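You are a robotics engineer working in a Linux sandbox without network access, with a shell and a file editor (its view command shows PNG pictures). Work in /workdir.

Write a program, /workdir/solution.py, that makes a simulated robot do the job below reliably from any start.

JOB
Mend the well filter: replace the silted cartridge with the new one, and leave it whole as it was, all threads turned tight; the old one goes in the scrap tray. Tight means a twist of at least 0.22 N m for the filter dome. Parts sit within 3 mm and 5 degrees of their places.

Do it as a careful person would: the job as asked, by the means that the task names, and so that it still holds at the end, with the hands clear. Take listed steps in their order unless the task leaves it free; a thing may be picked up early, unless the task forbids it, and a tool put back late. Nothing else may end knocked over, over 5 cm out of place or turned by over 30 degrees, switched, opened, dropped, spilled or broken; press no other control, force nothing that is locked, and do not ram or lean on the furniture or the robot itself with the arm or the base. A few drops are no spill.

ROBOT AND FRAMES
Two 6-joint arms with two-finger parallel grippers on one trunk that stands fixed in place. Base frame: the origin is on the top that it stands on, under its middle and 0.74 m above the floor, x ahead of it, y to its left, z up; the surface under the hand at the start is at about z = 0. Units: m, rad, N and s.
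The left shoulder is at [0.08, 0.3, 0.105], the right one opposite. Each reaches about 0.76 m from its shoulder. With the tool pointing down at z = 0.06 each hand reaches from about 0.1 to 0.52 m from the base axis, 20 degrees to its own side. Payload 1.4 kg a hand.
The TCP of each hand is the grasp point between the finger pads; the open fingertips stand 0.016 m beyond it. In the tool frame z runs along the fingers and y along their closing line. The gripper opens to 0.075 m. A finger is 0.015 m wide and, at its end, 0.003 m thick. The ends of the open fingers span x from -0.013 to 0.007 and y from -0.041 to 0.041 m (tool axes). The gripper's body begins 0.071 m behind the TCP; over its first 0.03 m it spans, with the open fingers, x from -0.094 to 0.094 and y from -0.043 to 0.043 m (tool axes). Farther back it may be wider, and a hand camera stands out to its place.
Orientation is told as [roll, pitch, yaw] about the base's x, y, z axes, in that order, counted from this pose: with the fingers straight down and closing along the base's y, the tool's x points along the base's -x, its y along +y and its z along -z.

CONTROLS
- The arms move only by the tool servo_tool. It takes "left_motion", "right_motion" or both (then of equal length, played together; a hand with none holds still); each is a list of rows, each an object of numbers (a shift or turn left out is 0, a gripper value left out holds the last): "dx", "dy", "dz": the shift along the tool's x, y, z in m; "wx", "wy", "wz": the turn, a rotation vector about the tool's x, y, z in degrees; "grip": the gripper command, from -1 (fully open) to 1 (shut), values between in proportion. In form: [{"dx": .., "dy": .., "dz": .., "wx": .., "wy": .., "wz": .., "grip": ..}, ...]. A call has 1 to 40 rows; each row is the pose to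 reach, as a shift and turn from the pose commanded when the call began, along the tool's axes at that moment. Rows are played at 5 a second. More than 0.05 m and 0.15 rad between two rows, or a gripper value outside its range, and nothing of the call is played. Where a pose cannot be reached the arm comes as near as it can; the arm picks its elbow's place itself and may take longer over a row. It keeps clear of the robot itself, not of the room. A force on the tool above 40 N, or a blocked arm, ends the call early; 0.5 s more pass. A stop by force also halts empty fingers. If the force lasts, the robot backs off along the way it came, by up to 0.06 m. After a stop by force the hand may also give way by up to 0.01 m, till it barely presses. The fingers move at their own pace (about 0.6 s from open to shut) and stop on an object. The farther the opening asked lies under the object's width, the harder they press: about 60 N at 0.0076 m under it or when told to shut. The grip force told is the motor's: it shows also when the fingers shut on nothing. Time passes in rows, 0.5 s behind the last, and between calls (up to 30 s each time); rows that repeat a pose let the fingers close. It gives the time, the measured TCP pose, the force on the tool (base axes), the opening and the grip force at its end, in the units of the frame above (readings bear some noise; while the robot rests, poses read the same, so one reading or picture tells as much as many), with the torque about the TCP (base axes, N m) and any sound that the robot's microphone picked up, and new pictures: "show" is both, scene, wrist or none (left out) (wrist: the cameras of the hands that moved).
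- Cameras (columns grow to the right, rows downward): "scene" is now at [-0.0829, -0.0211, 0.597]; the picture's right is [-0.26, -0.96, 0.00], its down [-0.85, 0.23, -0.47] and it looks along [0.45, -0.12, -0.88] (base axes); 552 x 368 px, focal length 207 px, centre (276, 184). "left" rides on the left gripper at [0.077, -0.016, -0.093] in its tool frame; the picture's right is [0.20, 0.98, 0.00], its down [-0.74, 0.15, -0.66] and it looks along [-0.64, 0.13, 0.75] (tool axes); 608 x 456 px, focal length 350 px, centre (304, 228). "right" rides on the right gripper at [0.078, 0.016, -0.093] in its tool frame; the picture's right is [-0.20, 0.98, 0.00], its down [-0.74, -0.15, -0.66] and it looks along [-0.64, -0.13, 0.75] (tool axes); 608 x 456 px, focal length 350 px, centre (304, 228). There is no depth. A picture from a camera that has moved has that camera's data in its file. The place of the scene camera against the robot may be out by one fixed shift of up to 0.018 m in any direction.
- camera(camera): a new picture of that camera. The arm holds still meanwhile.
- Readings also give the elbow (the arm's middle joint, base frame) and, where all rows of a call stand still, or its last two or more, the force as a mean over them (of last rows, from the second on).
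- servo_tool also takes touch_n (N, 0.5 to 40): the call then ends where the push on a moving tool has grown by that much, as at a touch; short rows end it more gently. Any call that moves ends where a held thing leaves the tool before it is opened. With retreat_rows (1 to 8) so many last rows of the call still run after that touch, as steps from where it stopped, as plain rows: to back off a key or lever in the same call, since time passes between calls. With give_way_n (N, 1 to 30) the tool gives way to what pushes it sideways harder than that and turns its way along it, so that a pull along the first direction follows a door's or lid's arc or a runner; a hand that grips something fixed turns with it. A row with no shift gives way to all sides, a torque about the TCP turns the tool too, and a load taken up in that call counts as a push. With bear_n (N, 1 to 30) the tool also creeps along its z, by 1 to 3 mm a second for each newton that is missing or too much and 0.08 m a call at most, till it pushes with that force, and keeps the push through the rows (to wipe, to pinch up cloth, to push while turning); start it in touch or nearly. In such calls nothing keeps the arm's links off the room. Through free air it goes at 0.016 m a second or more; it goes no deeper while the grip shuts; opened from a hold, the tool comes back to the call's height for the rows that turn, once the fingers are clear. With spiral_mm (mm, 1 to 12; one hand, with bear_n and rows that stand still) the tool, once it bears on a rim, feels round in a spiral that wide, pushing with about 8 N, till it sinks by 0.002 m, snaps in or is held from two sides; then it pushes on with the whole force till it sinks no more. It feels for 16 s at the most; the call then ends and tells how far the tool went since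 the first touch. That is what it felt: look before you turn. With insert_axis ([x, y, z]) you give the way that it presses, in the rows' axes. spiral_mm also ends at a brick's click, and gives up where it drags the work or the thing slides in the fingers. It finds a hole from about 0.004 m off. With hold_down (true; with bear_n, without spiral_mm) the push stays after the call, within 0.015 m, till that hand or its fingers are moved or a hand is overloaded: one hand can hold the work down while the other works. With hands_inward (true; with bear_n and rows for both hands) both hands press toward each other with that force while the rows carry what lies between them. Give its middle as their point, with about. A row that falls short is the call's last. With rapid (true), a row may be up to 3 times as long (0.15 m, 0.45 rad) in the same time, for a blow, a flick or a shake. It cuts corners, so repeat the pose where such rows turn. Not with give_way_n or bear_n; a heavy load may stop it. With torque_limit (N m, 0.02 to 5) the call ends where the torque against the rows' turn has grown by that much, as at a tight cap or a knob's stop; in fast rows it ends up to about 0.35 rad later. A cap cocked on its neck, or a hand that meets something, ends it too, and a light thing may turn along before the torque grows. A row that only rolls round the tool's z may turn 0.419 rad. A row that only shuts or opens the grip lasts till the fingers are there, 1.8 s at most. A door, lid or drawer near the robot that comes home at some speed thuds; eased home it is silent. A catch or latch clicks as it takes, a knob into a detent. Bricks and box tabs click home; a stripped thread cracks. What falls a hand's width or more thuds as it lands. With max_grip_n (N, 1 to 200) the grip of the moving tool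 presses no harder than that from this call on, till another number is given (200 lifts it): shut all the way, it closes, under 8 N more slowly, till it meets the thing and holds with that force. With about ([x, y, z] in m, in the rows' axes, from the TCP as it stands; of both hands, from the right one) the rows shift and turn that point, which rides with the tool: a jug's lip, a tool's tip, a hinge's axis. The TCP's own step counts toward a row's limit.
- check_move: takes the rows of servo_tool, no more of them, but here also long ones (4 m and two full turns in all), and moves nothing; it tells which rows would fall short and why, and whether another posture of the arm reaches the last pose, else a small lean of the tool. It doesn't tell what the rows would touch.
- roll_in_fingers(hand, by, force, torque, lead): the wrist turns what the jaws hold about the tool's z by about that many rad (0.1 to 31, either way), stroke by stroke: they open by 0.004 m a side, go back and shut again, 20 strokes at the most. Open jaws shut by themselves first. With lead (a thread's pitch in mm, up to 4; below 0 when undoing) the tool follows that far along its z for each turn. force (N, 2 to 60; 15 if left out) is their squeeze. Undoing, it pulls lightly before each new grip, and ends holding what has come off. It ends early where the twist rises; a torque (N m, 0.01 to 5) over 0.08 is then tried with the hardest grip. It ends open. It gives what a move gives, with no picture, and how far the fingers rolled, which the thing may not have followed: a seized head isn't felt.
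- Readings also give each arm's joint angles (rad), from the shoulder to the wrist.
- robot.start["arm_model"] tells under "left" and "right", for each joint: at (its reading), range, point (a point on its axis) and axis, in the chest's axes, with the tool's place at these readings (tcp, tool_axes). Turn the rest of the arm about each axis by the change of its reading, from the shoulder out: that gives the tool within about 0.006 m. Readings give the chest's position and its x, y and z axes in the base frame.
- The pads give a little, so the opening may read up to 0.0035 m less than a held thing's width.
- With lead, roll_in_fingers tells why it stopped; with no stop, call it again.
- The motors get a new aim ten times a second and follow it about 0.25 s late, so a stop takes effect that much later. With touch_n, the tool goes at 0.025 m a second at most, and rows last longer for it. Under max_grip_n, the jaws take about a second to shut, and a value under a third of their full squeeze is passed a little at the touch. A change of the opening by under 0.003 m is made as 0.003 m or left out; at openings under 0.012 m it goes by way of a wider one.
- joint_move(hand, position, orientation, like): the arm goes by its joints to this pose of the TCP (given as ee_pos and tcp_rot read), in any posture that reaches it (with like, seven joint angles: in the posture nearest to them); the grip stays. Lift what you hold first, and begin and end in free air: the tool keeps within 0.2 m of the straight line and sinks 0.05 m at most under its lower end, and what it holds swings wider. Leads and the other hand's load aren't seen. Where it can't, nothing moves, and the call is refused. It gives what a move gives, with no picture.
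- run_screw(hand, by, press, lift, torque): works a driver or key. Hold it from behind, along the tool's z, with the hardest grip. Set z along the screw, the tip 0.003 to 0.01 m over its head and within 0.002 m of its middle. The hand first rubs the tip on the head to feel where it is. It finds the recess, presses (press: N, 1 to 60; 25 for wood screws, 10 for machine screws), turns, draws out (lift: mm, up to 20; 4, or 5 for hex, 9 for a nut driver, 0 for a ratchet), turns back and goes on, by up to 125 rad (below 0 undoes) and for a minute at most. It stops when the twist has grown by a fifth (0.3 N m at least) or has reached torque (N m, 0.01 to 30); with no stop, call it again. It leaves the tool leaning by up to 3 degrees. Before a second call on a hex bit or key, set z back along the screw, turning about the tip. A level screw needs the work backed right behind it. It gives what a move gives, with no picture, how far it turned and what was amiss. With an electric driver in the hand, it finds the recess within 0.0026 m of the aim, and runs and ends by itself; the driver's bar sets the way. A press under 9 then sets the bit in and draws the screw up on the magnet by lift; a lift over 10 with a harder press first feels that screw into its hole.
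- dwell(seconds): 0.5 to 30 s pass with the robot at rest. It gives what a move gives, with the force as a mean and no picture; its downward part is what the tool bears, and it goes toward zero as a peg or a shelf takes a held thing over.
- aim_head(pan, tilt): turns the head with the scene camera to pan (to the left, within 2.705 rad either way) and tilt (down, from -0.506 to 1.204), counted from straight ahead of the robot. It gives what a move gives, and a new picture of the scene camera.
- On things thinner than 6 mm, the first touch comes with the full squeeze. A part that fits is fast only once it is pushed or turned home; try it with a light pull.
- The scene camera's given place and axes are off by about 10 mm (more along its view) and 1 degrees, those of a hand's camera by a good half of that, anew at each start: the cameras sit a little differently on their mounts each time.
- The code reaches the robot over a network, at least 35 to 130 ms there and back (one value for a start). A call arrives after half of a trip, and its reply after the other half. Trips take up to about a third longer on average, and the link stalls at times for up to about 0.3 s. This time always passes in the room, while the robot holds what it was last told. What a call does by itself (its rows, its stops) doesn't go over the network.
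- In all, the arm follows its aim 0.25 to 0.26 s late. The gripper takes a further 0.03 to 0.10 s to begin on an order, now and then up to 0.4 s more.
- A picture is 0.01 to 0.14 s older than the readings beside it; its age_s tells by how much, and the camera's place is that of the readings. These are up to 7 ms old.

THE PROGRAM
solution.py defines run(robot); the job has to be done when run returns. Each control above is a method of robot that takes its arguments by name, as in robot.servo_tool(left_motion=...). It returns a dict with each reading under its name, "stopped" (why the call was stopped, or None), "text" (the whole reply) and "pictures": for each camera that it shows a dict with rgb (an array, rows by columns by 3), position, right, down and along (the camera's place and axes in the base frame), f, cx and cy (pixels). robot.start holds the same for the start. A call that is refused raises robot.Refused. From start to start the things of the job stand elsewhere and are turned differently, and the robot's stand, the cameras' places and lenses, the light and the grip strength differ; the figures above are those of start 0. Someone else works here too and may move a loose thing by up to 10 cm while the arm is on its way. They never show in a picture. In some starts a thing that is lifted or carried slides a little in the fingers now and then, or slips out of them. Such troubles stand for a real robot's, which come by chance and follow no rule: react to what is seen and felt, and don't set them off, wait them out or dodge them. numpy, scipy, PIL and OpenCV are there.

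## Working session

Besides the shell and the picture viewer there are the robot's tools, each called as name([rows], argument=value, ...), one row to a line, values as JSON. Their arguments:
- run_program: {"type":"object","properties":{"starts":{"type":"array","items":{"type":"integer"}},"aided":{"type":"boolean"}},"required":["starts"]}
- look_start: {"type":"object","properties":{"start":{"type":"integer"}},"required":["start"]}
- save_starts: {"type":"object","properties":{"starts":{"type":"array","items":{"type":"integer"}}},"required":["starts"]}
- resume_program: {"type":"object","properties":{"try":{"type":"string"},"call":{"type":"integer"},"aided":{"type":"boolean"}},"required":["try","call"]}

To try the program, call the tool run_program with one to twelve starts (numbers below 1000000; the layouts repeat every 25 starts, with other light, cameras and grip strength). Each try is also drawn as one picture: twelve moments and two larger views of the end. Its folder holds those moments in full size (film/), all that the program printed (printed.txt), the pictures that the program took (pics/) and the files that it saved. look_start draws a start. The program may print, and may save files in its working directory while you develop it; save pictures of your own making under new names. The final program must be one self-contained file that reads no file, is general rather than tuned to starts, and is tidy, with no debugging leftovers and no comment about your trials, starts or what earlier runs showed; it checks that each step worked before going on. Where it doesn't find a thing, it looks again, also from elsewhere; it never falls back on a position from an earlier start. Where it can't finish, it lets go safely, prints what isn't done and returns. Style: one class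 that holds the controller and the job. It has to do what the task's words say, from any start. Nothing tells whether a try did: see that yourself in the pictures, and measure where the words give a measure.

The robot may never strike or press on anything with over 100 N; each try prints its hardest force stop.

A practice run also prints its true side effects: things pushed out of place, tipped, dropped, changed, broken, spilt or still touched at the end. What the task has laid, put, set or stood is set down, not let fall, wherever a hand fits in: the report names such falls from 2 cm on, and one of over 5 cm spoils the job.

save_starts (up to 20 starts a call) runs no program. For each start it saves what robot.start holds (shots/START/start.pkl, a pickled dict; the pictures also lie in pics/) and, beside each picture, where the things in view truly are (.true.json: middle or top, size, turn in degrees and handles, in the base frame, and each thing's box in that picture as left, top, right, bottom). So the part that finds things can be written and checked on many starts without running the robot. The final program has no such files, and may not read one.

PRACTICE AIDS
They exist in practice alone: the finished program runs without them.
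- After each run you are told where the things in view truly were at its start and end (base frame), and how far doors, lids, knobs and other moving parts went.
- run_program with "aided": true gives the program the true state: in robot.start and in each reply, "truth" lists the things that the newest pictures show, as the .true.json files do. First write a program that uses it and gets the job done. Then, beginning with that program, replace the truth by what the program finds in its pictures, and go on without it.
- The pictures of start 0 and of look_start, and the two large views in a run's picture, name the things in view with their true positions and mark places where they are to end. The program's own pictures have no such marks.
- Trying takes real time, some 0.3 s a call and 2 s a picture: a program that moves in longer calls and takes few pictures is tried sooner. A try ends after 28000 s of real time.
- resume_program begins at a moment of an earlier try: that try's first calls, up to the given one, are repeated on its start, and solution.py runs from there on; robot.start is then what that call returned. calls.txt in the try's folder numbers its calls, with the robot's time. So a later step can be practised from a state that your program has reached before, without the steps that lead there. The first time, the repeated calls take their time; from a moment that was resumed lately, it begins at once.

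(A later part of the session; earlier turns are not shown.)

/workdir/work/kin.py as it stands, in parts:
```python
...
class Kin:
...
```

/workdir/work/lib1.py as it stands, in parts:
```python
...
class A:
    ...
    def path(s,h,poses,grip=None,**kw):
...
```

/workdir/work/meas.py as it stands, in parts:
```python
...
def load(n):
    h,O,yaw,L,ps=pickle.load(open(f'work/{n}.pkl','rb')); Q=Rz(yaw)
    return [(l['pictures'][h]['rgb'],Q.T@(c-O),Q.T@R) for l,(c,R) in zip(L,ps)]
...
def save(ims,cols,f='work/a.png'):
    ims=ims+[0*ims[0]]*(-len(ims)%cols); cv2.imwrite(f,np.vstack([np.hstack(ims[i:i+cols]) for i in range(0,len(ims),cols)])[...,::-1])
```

View /workdir/work/a.png

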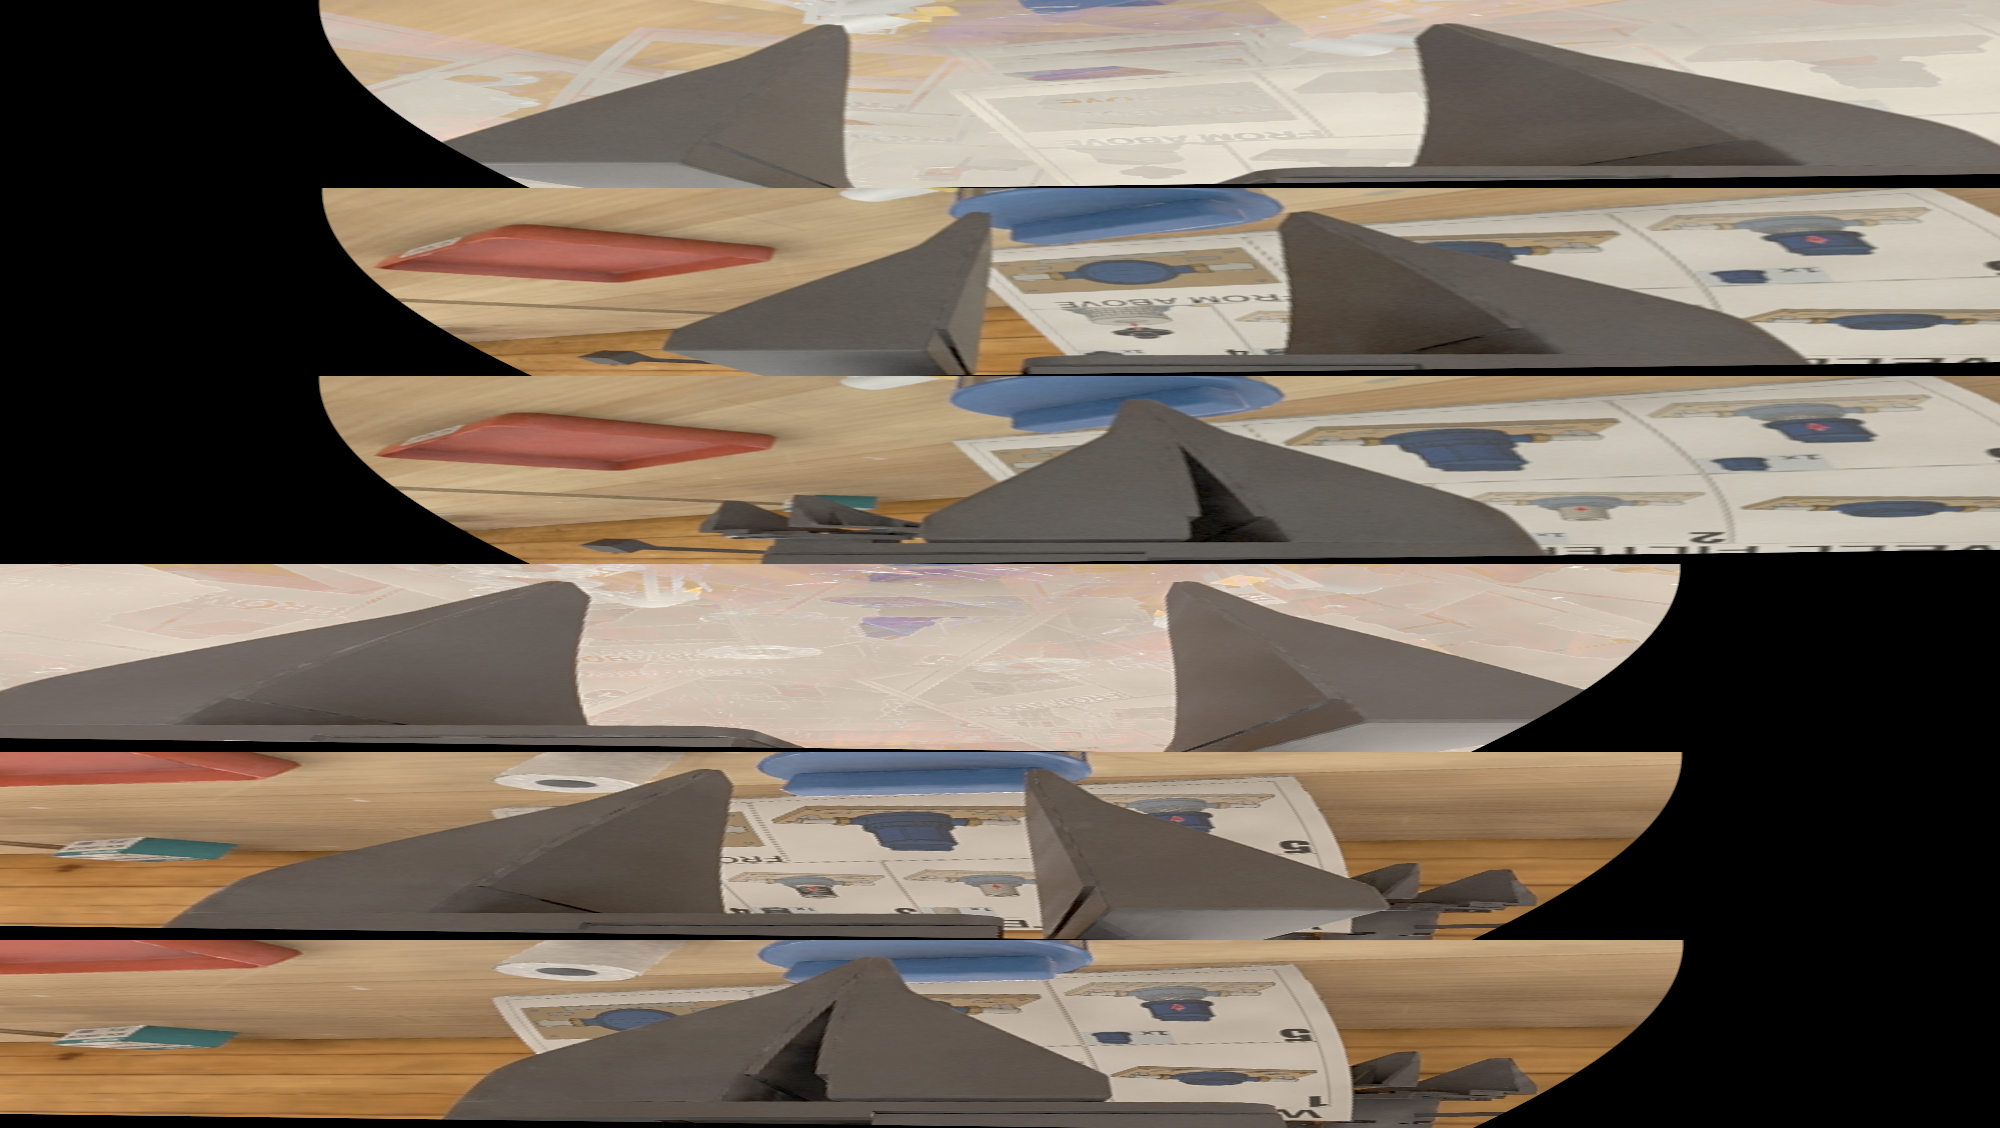

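```bash
cd /workdir; cat > work/t10.py <<'EOF'
from sfm import *
import json,glob
B={'L':np.array([0.06,0.3]),'R':np.array([0.06,-0.3])}
for s in range(25):
    T={}
    for f in glob.glob(f'shots/{s}/pics/*.true.json'):
        for t in json.load(open(f))['things']: T[t['name']]=t
    c=np.array(T['filter dome']['centre'][:2]); h='L' if c[1]>0 else 'R'; o='R' if h=='L' else 'L'
    yaw=T['wire screen']['yaw'] if 'wire screen' in T else None
    out=f"{s:2d} {h} filt {c} r={np.linalg.norm(c-B[h]):.2f}/{np.linalg.norm(c-B[o]):.2f} y{yaw}"
    for n in ['new cartridge','scrap tray','leaflet']:
        if n in T:
            p=np.array(T[n]['centre'][:2]); out+=f" | {n[:4]} {p} r={np.linalg.norm(p-B[h]):.2f}/{np.linalg.norm(p-B[o]):.2f}"+(f" df={np.linalg.norm(p-c):.2f}" if n[0]=='n' else f" y{T[n]['yaw']:.0f}")
    print(out)
st=pickle.load(open('shots/0/start.pkl','rb')); k=Kin(st,'left'); print(k.P.round(3),k.A.round(2),k.rng.round(2),k.q0,k.p0); print(st['arm_model'].keys(), st.keys())
EOF
python work/t10.py
```

```text
 0 L filt [0.25 0.1 ] r=0.28/0.44 y-90.0 | new  [ 0.073 -0.091] r=0.39/0.21 df=0.26 | scra [ 0.27 -0.29] r=0.63/0.21 y-90 | leaf [0.568 0.021] r=0.58/0.60 y-106
 1 R filt [ 0.247 -0.177] r=0.22/0.51 y-45.0 | new  [ 0.409 -0.229] r=0.36/0.63 df=0.17 | scra [ 0.537 -0.438] r=0.50/0.88 y-45 | leaf [ 0.532 -0.028] r=0.54/0.57 y-37
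 2 R filt [ 0.212 -0.212] r=0.18/0.53 y-45.0 | new  [ 0.355 -0.348] r=0.30/0.71 df=0.20 | scra [ 0.502 -0.474] r=0.48/0.89 y-45 | leaf [ 0.464 -0.139] r=0.43/0.60 y-39
 3 R filt [ 0.212 -0.212] r=0.18/0.53 y-45.0 | scra [ 0.502 -0.474] r=0.48/0.89 y-45 | leaf [ 0.582 -0.171] r=0.54/0.70 y-57
 4 L filt [0.212 0.212] r=0.18/0.53 y45.0 | new  [0.334 0.124] r=0.33/0.50 df=0.15 | scra [0.474 0.502] r=0.46/0.90 y45
 5 R filt [ 0.247 -0.177] r=0.22/0.51 y-45.0 | new  [ 0.402 -0.3  ] r=0.34/0.69 df=0.20 | scra [ 0.537 -0.438] r=0.50/0.88 y-45 | leaf [0.513 0.016] r=0.55/0.53 y-60
 6 R filt [ 0.247 -0.177] r=0.22/0.51 y-45.0 | new  [ 0.474 -0.278] r=0.41/0.71 df=0.25 | scra [ 0.537 -0.438] r=0.50/0.88 y-45 | leaf [0.486 0.008] r=0.53/0.52 y-41
 7 R filt [ 0.247 -0.177] r=0.22/0.51 y-45.0 | new  [ 0.256 -0.377] r=0.21/0.70 df=0.20 | scra [ 0.537 -0.438] r=0.50/0.88 y-45 | leaf [ 0.612 -0.146] r=0.57/0.71 y-45
 8 R filt [ 0.247 -0.177] r=0.22/0.51 y-45.0 | new  [ 0.39  -0.314] r=0.33/0.70 df=0.20 | scra [ 0.537 -0.438] r=0.50/0.88 y-45 | leaf [0.517 0.011] r=0.55/0.54 y-50
 9 R filt [ 0.247 -0.177] r=0.22/0.51 y-45.0 | new  [ 0.445 -0.256] r=0.39/0.68 df=0.21 | scra [ 0.537 -0.438] r=0.50/0.88 y-45 | leaf [ 0.534 -0.073] r=0.53/0.60 y-58
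10 R filt [ 0.283 -0.212] r=0.24/0.56 y-45.0 | new  [ 0.386 -0.152] r=0.36/0.56 df=0.12 | scra [ 0.429 -0.431] r=0.39/0.82 y-54 | leaf [ 0.555 -0.002] r=0.58/0.58 y-45
11 R filt [ 0.247 -0.177] r=0.22/0.51 y-45.0 | new  [ 0.35  -0.326] r=0.29/0.69 df=0.18 | scra [ 0.537 -0.438] r=0.50/0.88 y-45 | leaf [ 0.539 -0.009] r=0.56/0.57 y-43
12 R filt [ 0.247 -0.177] r=0.22/0.51 y-45.0 | new  [ 0.414 -0.323] r=0.35/0.72 df=0.22 | scra [ 0.537 -0.438] r=0.50/0.88 y-45 | leaf [ 0.607 -0.177] r=0.56/0.73 y-58
13 R filt [ 0.283 -0.212] r=0.24/0.56 y-45.0 | new  [ 0.438 -0.327] r=0.38/0.73 df=0.19 | scra [ 0.573 -0.474] r=0.54/0.93 y-45 | leaf [ 0.475 -0.101] r=0.46/0.58 y-50
14 R filt [ 0.247 -0.177] r=0.22/0.51 y-45.0 | new  [ 0.239 -0.369] r=0.19/0.69 df=0.19 | scra [ 0.537 -0.438] r=0.50/0.88 y-45 | leaf [ 0.584 -0.111] r=0.56/0.67 y-37
15 L filt [0.389 0.318] r=0.33/0.70 y-135.0 | new  [0.319 0.386] r=0.27/0.73 df=0.10 | scra [0.214 0.1  ] r=0.25/0.43 y126 | leaf [0.569 0.02 ] r=0.58/0.60 y-148
16 L filt [0.25 0.1 ] r=0.28/0.44 y-90.0 | new  [ 0.224 -0.141] r=0.47/0.23 df=0.24 | scra [ 0.27 -0.29] r=0.63/0.21 y-90 | leaf [0.598 0.035] r=0.60/0.63 y-99
17 R filt [ 0.212 -0.212] r=0.18/0.53 y-45.0 | new  [ 0.364 -0.36 ] r=0.31/0.73 df=0.21 | scra [ 0.502 -0.474] r=0.48/0.89 y-45 | leaf [ 0.571 -0.137] r=0.54/0.67 y-57
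18 R filt [ 0.247 -0.177] r=0.22/0.51 y-45.0 | new  [ 0.497 -0.208] r=0.45/0.67 df=0.25 | scra [ 0.537 -0.438] r=0.50/0.88 y-45 | leaf [0.523 0.021] r=0.56/0.54 y-37
19 R filt [ 0.247 -0.177] r=0.22/0.51 y-45.0 | new  [ 0.377 -0.293] r=0.32/0.67 df=0.17 | scra [ 0.537 -0.438] r=0.50/0.88 y-45 | leaf [ 0.544 -0.06 ] r=0.54/0.60 y-47
20 R filt [ 0.247 -0.177] r=0.22/0.51 y-45.0 | new  [ 0.382 -0.275] r=0.32/0.66 df=0.17 | scra [ 0.537 -0.438] r=0.50/0.88 y-45 | leaf [0.519 0.043] r=0.57/0.53 y-45
21 L filt [0.25 0.1 ] r=0.28/0.44 y-90.0 | new  [ 0.124 -0.012] r=0.32/0.30 df=0.17 | scra [ 0.27 -0.29] r=0.63/0.21 y-90 | leaf [0.536 0.077] r=0.53/0.61 y-85
22 L filt [0.2  0.15] r=0.21/0.47 y-90.0 | new  [0.324 0.051] r=0.36/0.44 df=0.16 | scra [ 0.22 -0.24] r=0.56/0.17 y-90 | leaf [0.517 0.148] r=0.48/0.64 y-79
23 L filt [0.25 0.1 ] r=0.28/0.44 y-90.0 | new  [0.098 0.064] r=0.24/0.37 df=0.16 | scra [ 0.27 -0.29] r=0.63/0.21 y-90 | leaf [ 0.571 -0.056] r=0.62/0.57 y-96
24 L filt [0.25 0.1 ] r=0.28/0.44 y-90.0 | new  [0.103 0.058] r=0.25/0.36 df=0.15 | scra [ 0.27 -0.29] r=0.63/0.21 y-90 | leaf [0.57  0.083] r=0.55/0.64 y-103
[[0.06  0.3   0.064]
 [0.08  0.3   0.105]
 [0.192 0.3   0.344]
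 [0.442 0.298 0.375]
 [0.482 0.298 0.302]
 [0.443 0.298 0.266]] [[ 0.    0.   -1.  ]
 [ 0.    1.    0.  ]
 [ 0.    1.    0.  ]
 [ 0.    1.    0.  ]
 [ 1.   -0.    0.01]
 [-0.01  0.01  1.  ]] [[-2.58  3.02]
 [-1.54  2.06]
 [ 0.03  3.05]
 [-1.54  1.54]
 [ 0.03  3.11]
 [-2.06  2.06]] [0.00384 0.43651 1.25175 1.44478 1.56329 0.01152] [0.4    0.297  0.1345]
dict_keys(['left', 'right']) dict_keys(['stopped', 'text', 'clock', 'left_ee_pos', 'left_tcp_rot', 'left_ft_force', 'left_moment', 'left_grip_width', 'left_finger_force', 'left_joint angles', 'left_elbow', 'right_ee_pos', 'right_tcp_rot', 'right_ft_force', 'right_moment', 'right_grip_width', 'right_finger_force', 'right_joint angles', 'right_elbow', 'chest position', 'chest axes', 'head pan, tilt', 'pictures', 'arm_model'])
```

```bash
cd /workdir; ls runs/013_start0/pics; cat > work/t11.py <<'EOF'
from meas import *
from PIL import Image
fs=['runs/013_start0/pics/'+sorted(__import__('os').listdir('runs/013_start0/pics'))[-1],'runs/009_start0/pics/158_left.png','runs/008_start0/pics/107_left.png','shots/7/pics/000_scene.png','shots/22/pics/000_scene.png']
ims=[]
for f in fs:
    im=np.array(Image.open(f).convert('RGB')); im=cv2.copyMakeBorder(im,0,456-im.shape[0],0,608-im.shape[1],cv2.BORDER_CONSTANT)
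    g=np.log(cv2.GaussianBlur(im.astype(np.float32),(0,0),0.8)+8); a=g[...,2]-g[...,0]; b=g[...,1]-(0.6*g[...,0]+0.4*g[...,2]); l=g[...,1]
    w=(a>-1.2)&(a<-0.4); print(f,np.median(a[w]),np.median(b[w]),np.median(l[w]))
    cm=lambda x,lo,hi:cv2.applyColorMap(np.clip((x-lo)/(hi-lo)*255,0,255).astype(np.uint8),cv2.COLORMAP_TURBO)[...,::-1]
    ims+=[im,cm(a-np.median(a[w]),-0.5,1.5),cm(b-np.median(b[w]),-0.4,0.1),cm(l-np.median(l[w]),-2,1)]
save([cv2.resize(i,None,fx=0.8,fy=0.8,interpolation=cv2.INTER_AREA) for i in ims],4)
EOF
python work/t11.py
```

```text
114_left.json
114_left.png
115_left.json
115_left.png
122_left.json
122_left.png
runs/013_start0/pics/122_left.png -0.617074 -0.0061945915 4.772288
runs/009_start0/pics/158_left.png -0.6126144 -0.008831978 4.704484
runs/008_start0/pics/107_left.png -0.61326456 -0.00262928 4.813685
shots/7/pics/000_scene.png -0.5074153 0.021496296 4.6039033
shots/22/pics/000_scene.png -0.6185584 0.025401592 4.7694674
```

View /workdir/work/a.png

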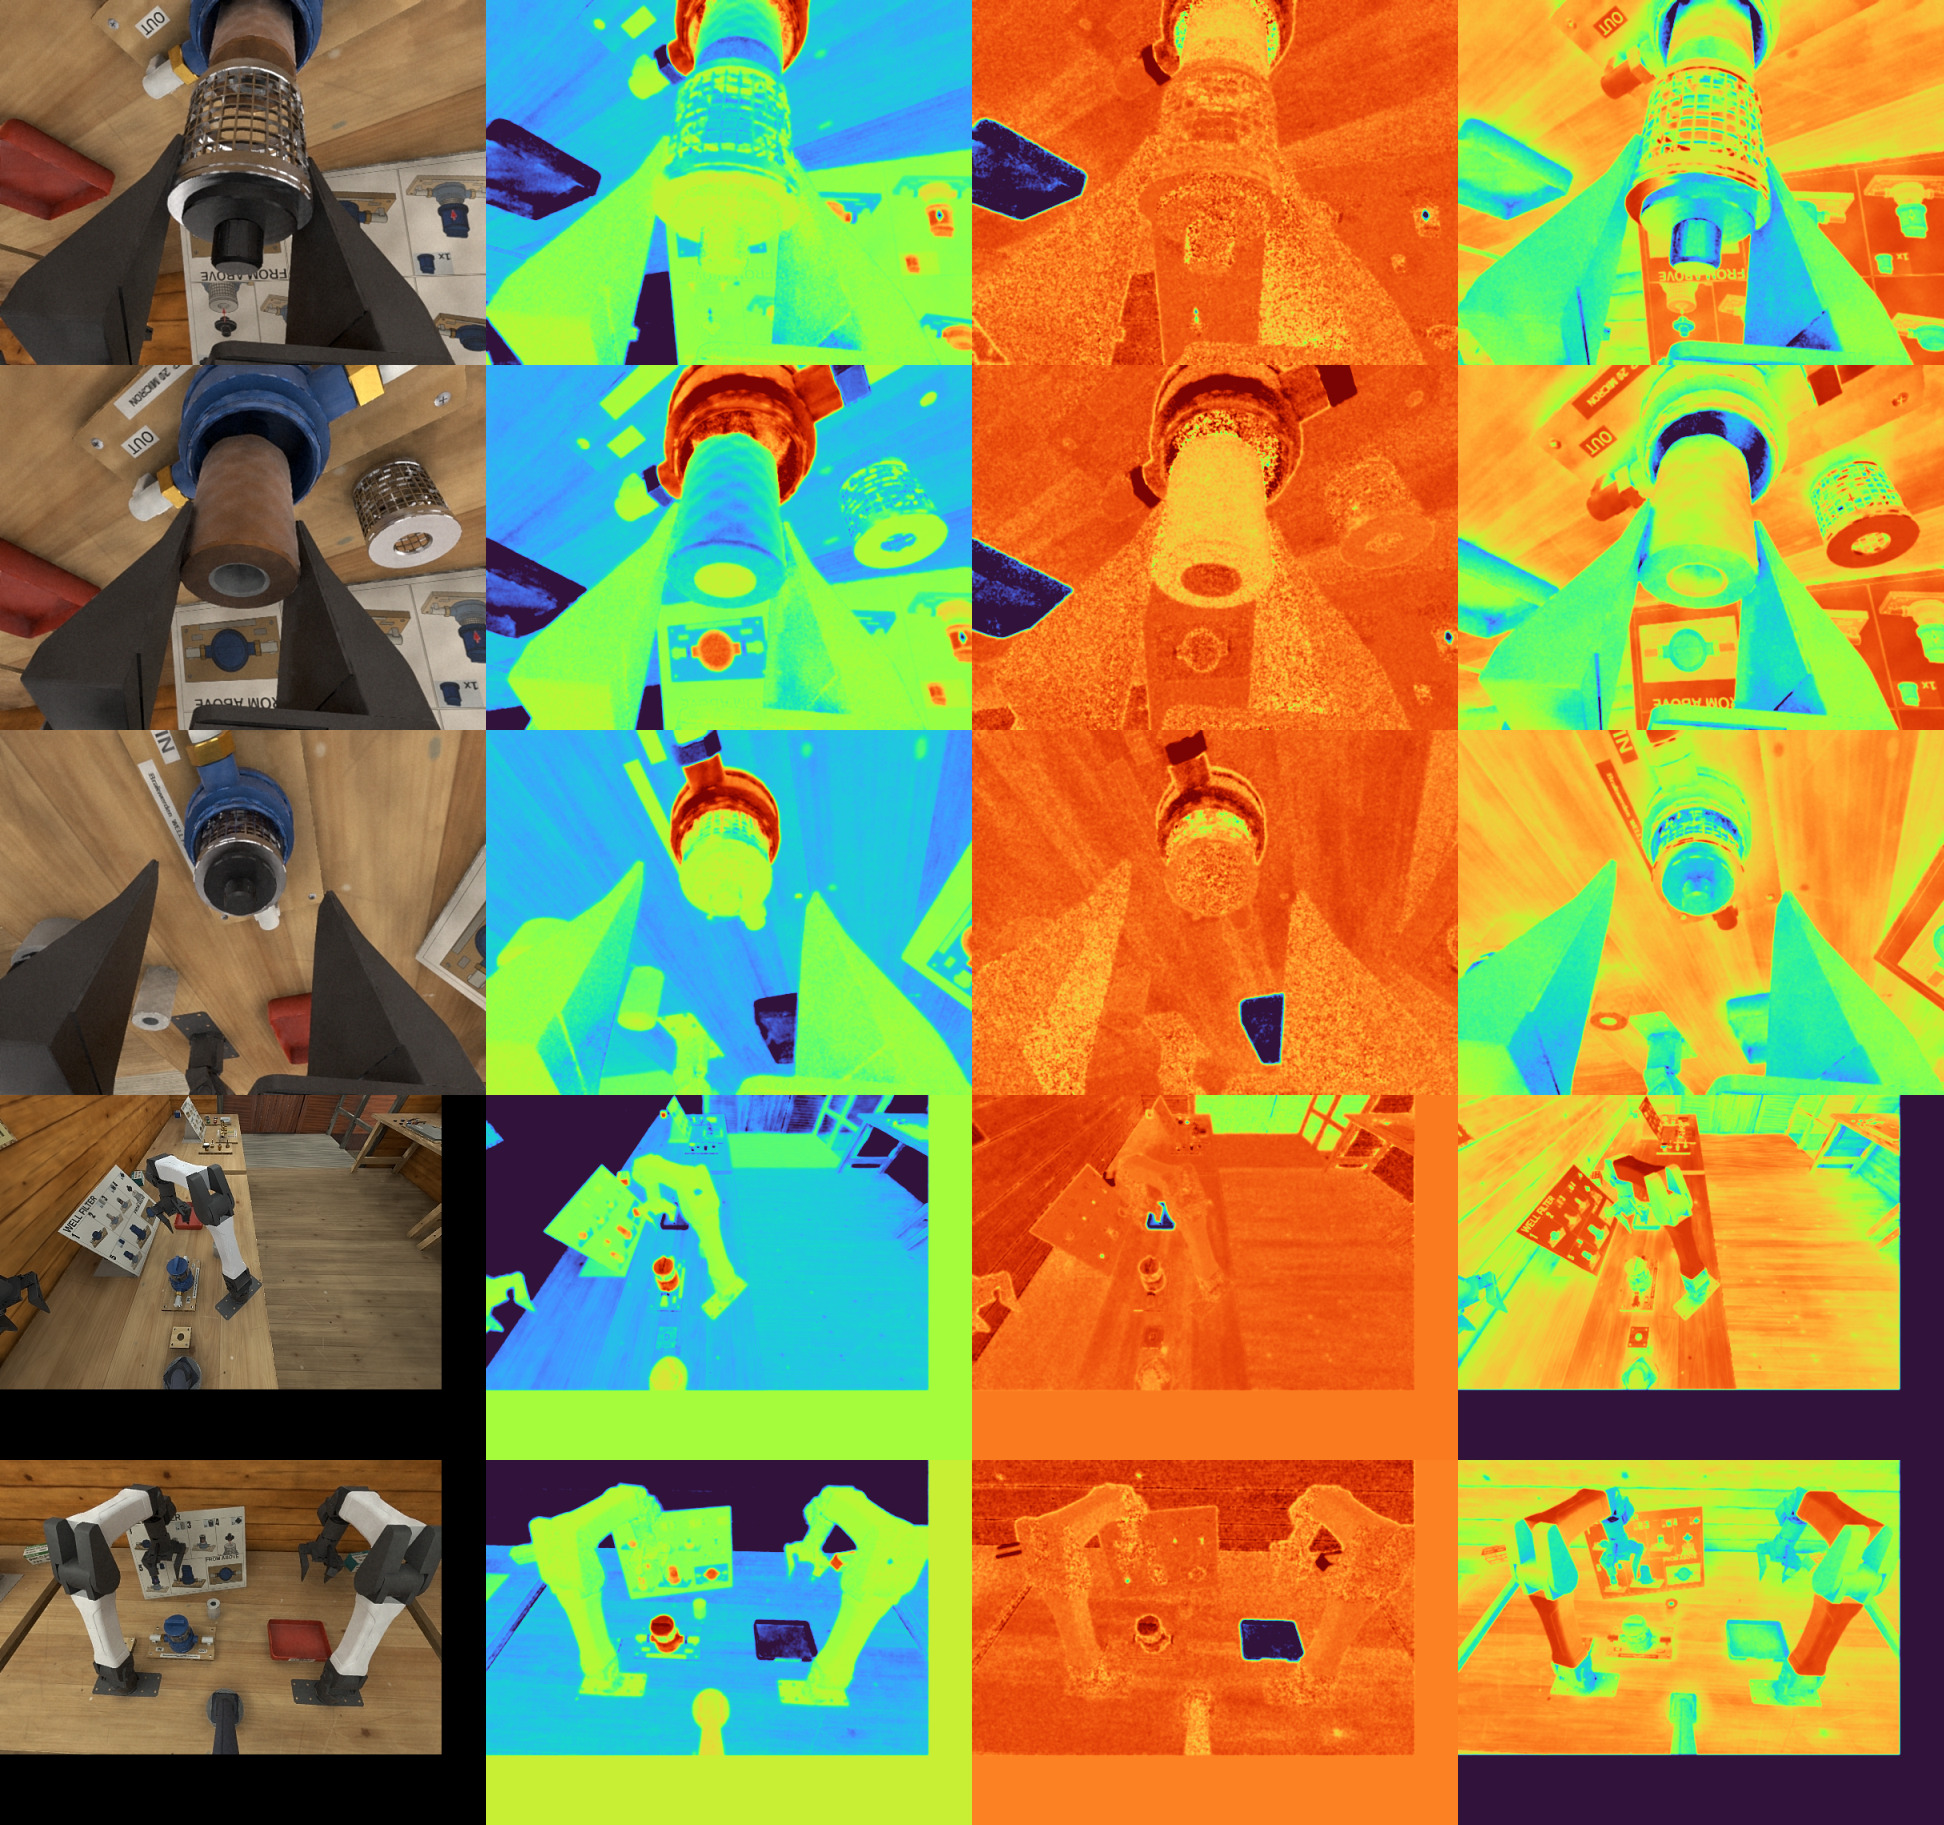

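```bash
mkdir -p /workdir/src; cd /workdir; cat > src/a_head.py <<'EOF'
"""Replaces the cartridge of a well filter.

All work is done in the frame of the filter's board: the origin is on the bench
under the filter's axis, x runs from IN to OUT and z is up. The scene camera finds
things roughly. The hand cameras fit the things' outlines, and the same fit
estimates how far each arm truly is from where its motors read it.
"""
from types import SimpleNamespace as Record

import cv2
import numpy as np
from scipy.linalg import block_diag
from scipy.ndimage import map_coordinates
from scipy.spatial import ConvexHull
from scipy.spatial.transform import Rotation

MM, DEG = 1e-3, np.pi / 180
UP = np.array([0.0, 0.0, 1.0])
DOWNWARD = np.diag([-1.0, 1.0, -1.0, 1.0])
JOINTS = [0, 1, 3, 4, 5, 6]
BLUE, PALE, STEEL, DARK, RED, BROWN, SHADE = range(7)


# ---------------------------------------------------------------- rigid motions

def pose(shift=(0, 0, 0), turn=(0, 0, 0)):
    """The 4 x 4 pose of a shift and a rotation vector."""
    result = np.eye(4)
    result[:3, :3] = cv2.Rodrigues(np.array(turn, float))[0]
    result[:3, 3] = shift
    return result


def framed(position, axes):
    """The pose with this position and these three axes."""
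    result = pose(position)
    result[:3, :3] = Rotation.from_matrix(np.transpose(axes)).as_matrix()
    return result


def upright(point, yaw=0.0):
    return pose(point, yaw * UP)


def raised(place, height):
    return pose(height * UP) @ place


def turned(place, turn, pivot):
    """A pose turned by a rotation vector about a point."""
    return pose(pivot, turn) @ pose(-np.asarray(pivot)) @ place


def gap(start, end):
    """The shift and the rotation vector from one pose to another."""
    turn = Rotation.from_matrix(end[:3, :3] @ start[:3, :3].T).as_rotvec()
    return end[:3, 3] - start[:3, 3], turn


def between(start, end, step, turn_step=0.11):
    """Even steps on the straight way from one pose to another."""
    shift, turn = gap(start, end)
    count = int(max(norm(shift) / step, norm(turn) / turn_step)) + 1
    return [pose(start[:3, 3] + shift * k / count, turn * k / count) @ pose(-start[:3, 3]) @ start
            for k in range(1, count + 1)]


def apply(place, points):
    return points @ np.swapaxes(place[..., :3, :3], -1, -2) + place[..., None, :3, 3]


def norm(vectors):
    return np.linalg.norm(vectors, axis=-1)


def wrap(angle, period=2 * np.pi):
    return (angle + period / 2) % period - period / 2


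def yaw_of(place):
    """The direction at right angles to a pose's y axis, seen from above."""
    return np.arctan2(-place[0, 1], place[1, 1])


def ramp(values, low, high):
    return np.clip((values - low) / (high - low), 0, 1)


def grid(*axes):
    return np.stack(np.meshgrid(*axes, indexing="ij"), -1).reshape(-1, len(axes))


def span(half, step):
    return np.arange(-round(half / step), round(half / step) + 1) * step


def standing(rows):
    """Upright poses from rows of x, y, z and yaw."""
    result = np.tile(np.eye(4), (len(rows), 1, 1))
    result[:, :3, :3] = Rotation.from_rotvec(rows[:, 3:] * UP).as_matrix()
    result[:, :3, 3] = rows[:, :3]
    return result


# ---------------------------------------------------------------- shapes (in mm)

def box(xs, ys, zs):
    return grid(xs, ys, zs)


def prism(radius, bottom, top, count=24):
    angles = np.arange(count) * 2 * np.pi / count
    return np.array([(radius * np.cos(a), radius * np.sin(a), z) for a in angles for z in (bottom, top)])


def line(start, end, outward, material, step=3.0):
    """Edge samples: point, tangent, outward direction and the material inside."""
    start, end = np.array(start, float), np.array(end, float)
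    count = max(2, int(norm(end - start) / step))
    tangent = (end - start) / norm(end - start)
    return [(*(start + (end - start) * (k + 0.5) / count), *tangent, *outward, material) for k in range(count)]


def polygon(corners, material, step=3.0):
    corners = np.array(corners, float)
    samples = []
    for start, end in zip(corners, np.roll(corners, 1, 0)):
        outward = (start + end) / 2 - corners.mean(0)
        samples += line(start, end, outward / norm(outward), material, step)
    return samples


def plate(x, y, z, length, width, material, step=3.0):
    signs = (1, 1), (1, -1), (-1, -1), (-1, 1)
    return polygon([(x + i * length / 2, y + j * width / 2, z) for i, j in signs], material, step)


def disc(x, y, z, radius, material, count):
    angles = np.arange(count) * 2 * np.pi / count
    return [(x + radius * c, y + radius * s, z, -s, c, 0, c, s, 0, material)
            for c, s in zip(np.cos(angles), np.sin(angles))]


def drum(radius, bottom, top, material, ends=(-1, 1), step=3.0):
    """Silhouette samples of a cylinder: radius, height, share of the arc, end and material."""
    heights = np.arange(bottom + step / 2, top, step)
    shares = np.linspace(-0.92, 0.92, int(2.9 * radius / step))
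    return ([(radius, z, side, 0, material) for z in heights for side in (-1, 1)]
            + [(radius, top if end > 0 else bottom, share, end, material) for end in ends for share in shares])


def shape(solids, edges=(), drums=()):
    """A thing as convex solids, fixed edges and silhouettes that move with the eye."""
    edges, drums = np.reshape(edges, (-1, 10)), np.reshape(drums, (-1, 5))
    planes = [np.unique(ConvexHull(np.multiply(s, MM)).equations.round(7), axis=0) for s in solids]
    return Record(planes=planes, corners=np.vstack(solids) * MM, edges=edges[:, :9] * ([MM] * 3 + [1] * 6),
                  drums=drums[:, :4] * [MM, MM, 1, 1], material=np.r_[edges[:, 9], drums[:, 4]].astype(int))


def outline(form, eyes):
    """Points, tangents and outward directions of a shape's edges, seen from each eye."""
    radius, height, share, end = form.drums.T
    x, y, z = eyes.T[:, :, None]
    half = np.arccos(np.minimum(radius / np.hypot(x, y), 1))
    angle = np.arctan2(y, x) + np.where(end * (z - height) > 0, np.pi + share * (np.pi - half), share * half)
    c, s, arc = np.cos(angle), np.sin(angle), abs(end)
    columns = radius * c, radius * s, height, -s * arc, c * arc, 1 - arc, c, s, end
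    fixed = np.broadcast_to(form.edges, (len(eyes), *form.edges.shape))
    return np.split(np.concatenate([fixed, np.stack(np.broadcast_arrays(*columns), -1)], 1), 3, -1)


def distance(form, points):
    """A lower bound of the distance from points, in the shape's frame, to its solids."""
    return np.min([(points @ p[:, :3].T + p[:, 3]).max(-1) for p in form.planes], 0)


def blocks(form, eye, points, shrink=0.8 * MM):
    """Whether the shape lies between the eye and each of the points."""
    blocked = np.zeros(len(points), bool)
    for planes in form.planes:
        start = planes[:, :3] @ eye + planes[:, 3] + shrink
        rate = (points - eye) @ planes[:, :3].T + 1e-12
        crossing = -start / rate
        blocked |= np.where(rate < 0, crossing, 0).max(1).clip(0) < np.where(rate > 0, crossing, 1).min(1).clip(max=1)
    return blocked


def cartridge(material, core):
    return shape([prism(24, 0, 70)], disc(0, 0, 70, *core, 24), drum(24, 0, 70, material))


def finger_section(z, back, outer):
    return box((back, 6), (0, outer), (z,))


SHAPES = {
    "filter": shape(
        [box((-110, 110), (-60, 60), (0, 14)), prism(41, 14, 50), prism(35, 50, 63),
         box((-106, 106), (-12, 12), (20, 47))],
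        plate(0, -52, 14, 130, 12, PALE) + plate(-72, -32, 14, 26, 12, PALE) + plate(72, -32, 14, 26, 12, PALE)
        + [s for x in (-98, 98) for y in (-48, 48) for s in disc(x, y, 14.5, 4, STEEL, 10)],
        drum(43.7, 14.7, 15, BLUE, [-1]) + drum(41, 22, 48, BLUE, []) + drum(34.2, 63, 63.8, BLUE, [1])),
    "dome": shape(
        [prism(41, 0, 14), prism(35.8, 14, 75), box((-27, 27), (-7, 7), (75, 97))],
        plate(0, 0, 97, 54, 14, SHADE) + plate(0, 0, 76, 54, 14, SHADE),
        drum(41, 0, 14, BLUE, [-1]) + drum(35.8, 70, 74, BLUE)),
    "screen": shape([prism(28.5, 0, 61)], disc(0, 0, 61, 28.5, STEEL, 48), drum(28.5, 0, 61, STEEL, [-1])),
    "bung": shape([prism(8, 0, 12), prism(22, 12, 16), prism(9, 16, 34)], (),
                  drum(22, 12, 16, DARK) + drum(9, 16, 34, DARK, [1])),
    "old cartridge": cartridge(BROWN, (12, STEEL)),
    "new cartridge": cartridge(PALE, (9.5, DARK)),
    "tray": shape([box((-95, 95), (-70, 70), (0, 35))],
                  plate(0, 0, 35, 190, 140, RED, 8) + plate(0, 0, 0, 186, 136, RED, 8)),
    "leaflet": shape([np.vstack([box((-210, 210), (-97, 97), (0,)), box((-210, 210), (-10, 10), (265,))])],
                     polygon([(-210, -96, 0), (210, -96, 0), (210, 0, 265), (-210, 0, 265)], PALE, 20)),
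    "finger": shape(
        [np.vstack([finger_section(16, -3, 3), finger_section(-8, -20, 5)]),
         np.vstack([finger_section(-8, -20, 5), finger_section(-55, -55, 24), finger_section(-71, -55, 27)])],
        line((6, 3, 12), (6, 4.5, -6), (0, 1, 0), DARK) + line((6, 9, -20), (6, 21, -50), (0, 1, 0), DARK)
        + line((-3, 0, 13), (-30, 0, -20), (0, -1, 0), DARK) + line((2, 0, 16), (2, 3, 16), (1, 0, 1), DARK, 0.7)),
}
EOF
cat > src/b_vision.py <<'EOF'
    # ------------------------------------------------------------ pictures

    def develop(self, picture, arm=None):
        """A picture with its material maps, judged against the colour of the bench."""
        rgb = cv2.GaussianBlur(picture["rgb"].astype(np.float32), (0, 0), 0.7)
        red, green, blue = np.moveaxis(np.log(rgb + 8), -1, 0)
        cool, tint = blue - red, green - 0.6 * red - 0.4 * blue
        bench = (cool > -1.1) & (cool < -0.38)
        cool, tint, light = (c - np.median(c[bench]) for c in (cool, tint, green))
        blue, red = ramp(cool, 0.75, 1.1), ramp(-tint, 0.2, 0.35)
        steel, dark = ramp(cool, 0.12, 0.36) * (1 - blue), ramp(-light, 0.55, 0.95)
        brown = ramp(-cv2.GaussianBlur(tint, (0, 0), 1), 0.025, 0.07) * (1 - red) * (1 - steel)
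        maps = blue, steel * (1 - dark), steel, dark * (1 - blue) * (1 - red), red, brown, 0 * red
        given = framed(picture["position"], [picture[axis] for axis in ("right", "down", "along")])
        shot = Record(rgb=rgb, maps=np.array(maps), light=light, cool=cool, arm=arm, given=given, f=picture["f"],
                      centre=np.array([picture["cx"], picture["cy"]]) - 0.5)
        shot.open = self.unhidden(shot)
        return shot

    def camera(self, shot, errors=None):
        if shot.arm is None:
            return self.frame @ shot.given
        errors = shot.arm.errors if errors is None else errors
        return self.tool(shot.arm, errors=errors) @ shot.arm.mount @ pose(errors[15:18], errors[18:21])

    @staticmethod
    def pixels(shot, points):
        return points[..., :2] / np.maximum(points[..., 2:], 1e-3) * shot.f + shot.centre

    @staticmethod
    def sample(image, pixels, *layer):
        where = np.broadcast_arrays(*layer, pixels[..., 1], pixels[..., 0])
        return map_coordinates(image, where, order=1, mode="nearest")

    def unhidden(self, shot):
        """The pixels of a picture that the robot doesn't cover."""
        mask = np.zeros(shot.rgb.shape[:2], np.uint8)
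        mask[2:-2, 2:-2] = 1
        view = np.linalg.inv(self.camera(shot))
        for arm in self.arms:
            if arm is shot.arm:
                mask[-50:] = 0
                for finger in self.fingers(arm):
                    corners = self.pixels(shot, apply(view @ self.tool(arm) @ finger, SHAPES["finger"].corners))
                    for part in (corners[:8], corners[8:]):
                        cv2.fillConvexPoly(mask, cv2.convexHull(part.round().astype(np.int32)), 0)
                continue
            centres, radii = self.spheres(arm, arm.q)
            for centre, radius in zip(apply(view, centres), radii):
                if centre[2] > 0.05:
                    size = (radius + 6 * MM) * shot.f * norm(centre) / centre[2] ** 2
                    cv2.circle(mask, self.pixels(shot, centre).round().astype(int), int(min(size, 200)), 0, -1)
        return mask

    def project(self, shot, form, places):
        """A shape's edge samples at poses in the camera's frame: points, pixels and outward normals."""
        eyes = -np.einsum("kji,kj->ki", places[:, :3, :3], places[:, :3, 3])
        points, tangents, outwards = outline(form, eyes)
        seen = apply(places, points)
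        pixels = self.pixels(shot, seen)
        along, out = (self.pixels(shot, apply(places, points + 1e-4 * d)) - pixels for d in (tangents, outwards))
        normals = along[..., ::-1] * [1, -1] / (norm(along)[..., None] + 1e-12)
        return seen, pixels, normals * np.sign((normals * out).sum(-1, keepdims=True))

    def contrast(self, shot, name, places, reach=4 * MM):
        """For each pose, how well a thing's materials end at its edges in a picture."""
        form, view, scores = SHAPES[name], np.linalg.inv(self.camera(shot)), []
        for batch in np.array_split(places, len(places) // 1000 + 1):
            seen, pixels, normals = self.project(shot, form, view @ batch)
            step = normals * np.maximum(reach * shot.f / np.maximum(seen[..., 2:], 0.05), 1.5)
            inside, outside = (self.sample(shot.maps, pixels + side * step, form.material) for side in (-1, 1))
            valid = (self.sample(shot.open, pixels) > 0) & (seen[..., 2] > 0.03) & (form.material != SHADE)
            expected = np.maximum(valid.sum(1), 0.6 * (form.material != SHADE).sum())
            scores.append(((inside - outside) * valid).sum(1) / expected)
        return np.concatenate(scores)
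EOF
cat > work/t12.py <<'EOF'
exec(open('src/a_head.py').read())
import pickle,json,glob,time,sys
ns=globals()
exec('class V:\n'+open('src/b_vision.py').read())
# leaflet geometry and block position from truth
sys.path.insert(0,'work')
ims=[]
for s in [0,1,2,4,10,15,22,23]:
    st=pickle.load(open(f'shots/{s}/start.pkl','rb')); v=V(); v.arms=[]; v.frame=np.eye(4)
    T={t['name']:t for f in glob.glob(f'shots/{s}/pics/*.true.json') for t in json.load(open(f))['things']}
    shot=v.develop(st['pictures']['scene']); im=st['pictures']['scene']['rgb']
    view=np.linalg.inv(v.camera(shot))
    F=upright(np.r_[T['filter dome']['centre'][:2],0],T['wire screen']['yaw']*DEG)
    g=np.stack(np.meshgrid(np.arange(-0.35,0.55,0.002),np.arange(0.55,-0.35,-0.002)),-1); X=np.dstack([g,0*g[...,0]+0.014])
    uv=v.pixels(shot,apply(view@F,X)).astype(np.float32); o=cv2.remap(im,uv[...,0],uv[...,1],cv2.INTER_CUBIC)
    for u in np.arange(-0.3,0.51,0.1):
        for w in np.arange(-0.3,0.51,0.1): cv2.circle(o,(int(round((u+0.35)/0.002)),int(round((0.55-w)/0.002))),1,(0,255,0),-1)
    if 'leaflet' in T:
        L=upright(np.r_[T['leaflet']['centre'][:2],0],T['leaflet']['yaw']*DEG)
        _,px,_=v.project(shot,SHAPES['leaflet'],(view@L)[None])
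        H=cv2.findHomography(uv[::50,::50].reshape(-1,2),np.stack(np.meshgrid(np.arange(0,450,50),np.arange(0,450,50)),-1).reshape(-1,2).astype(np.float32))[0]
        for p in cv2.perspectiveTransform(px.astype(np.float32),H)[0]: cv2.circle(o,p.round().astype(int),1,(255,0,0),-1)
    ims.append(o[:450,:450])
cv2.imwrite('work/a.png',np.vstack([np.hstack(ims[:4]),np.hstack(ims[4:])])[...,::-1])
EOF
python work/t12.py
```

```text
(no output)
```

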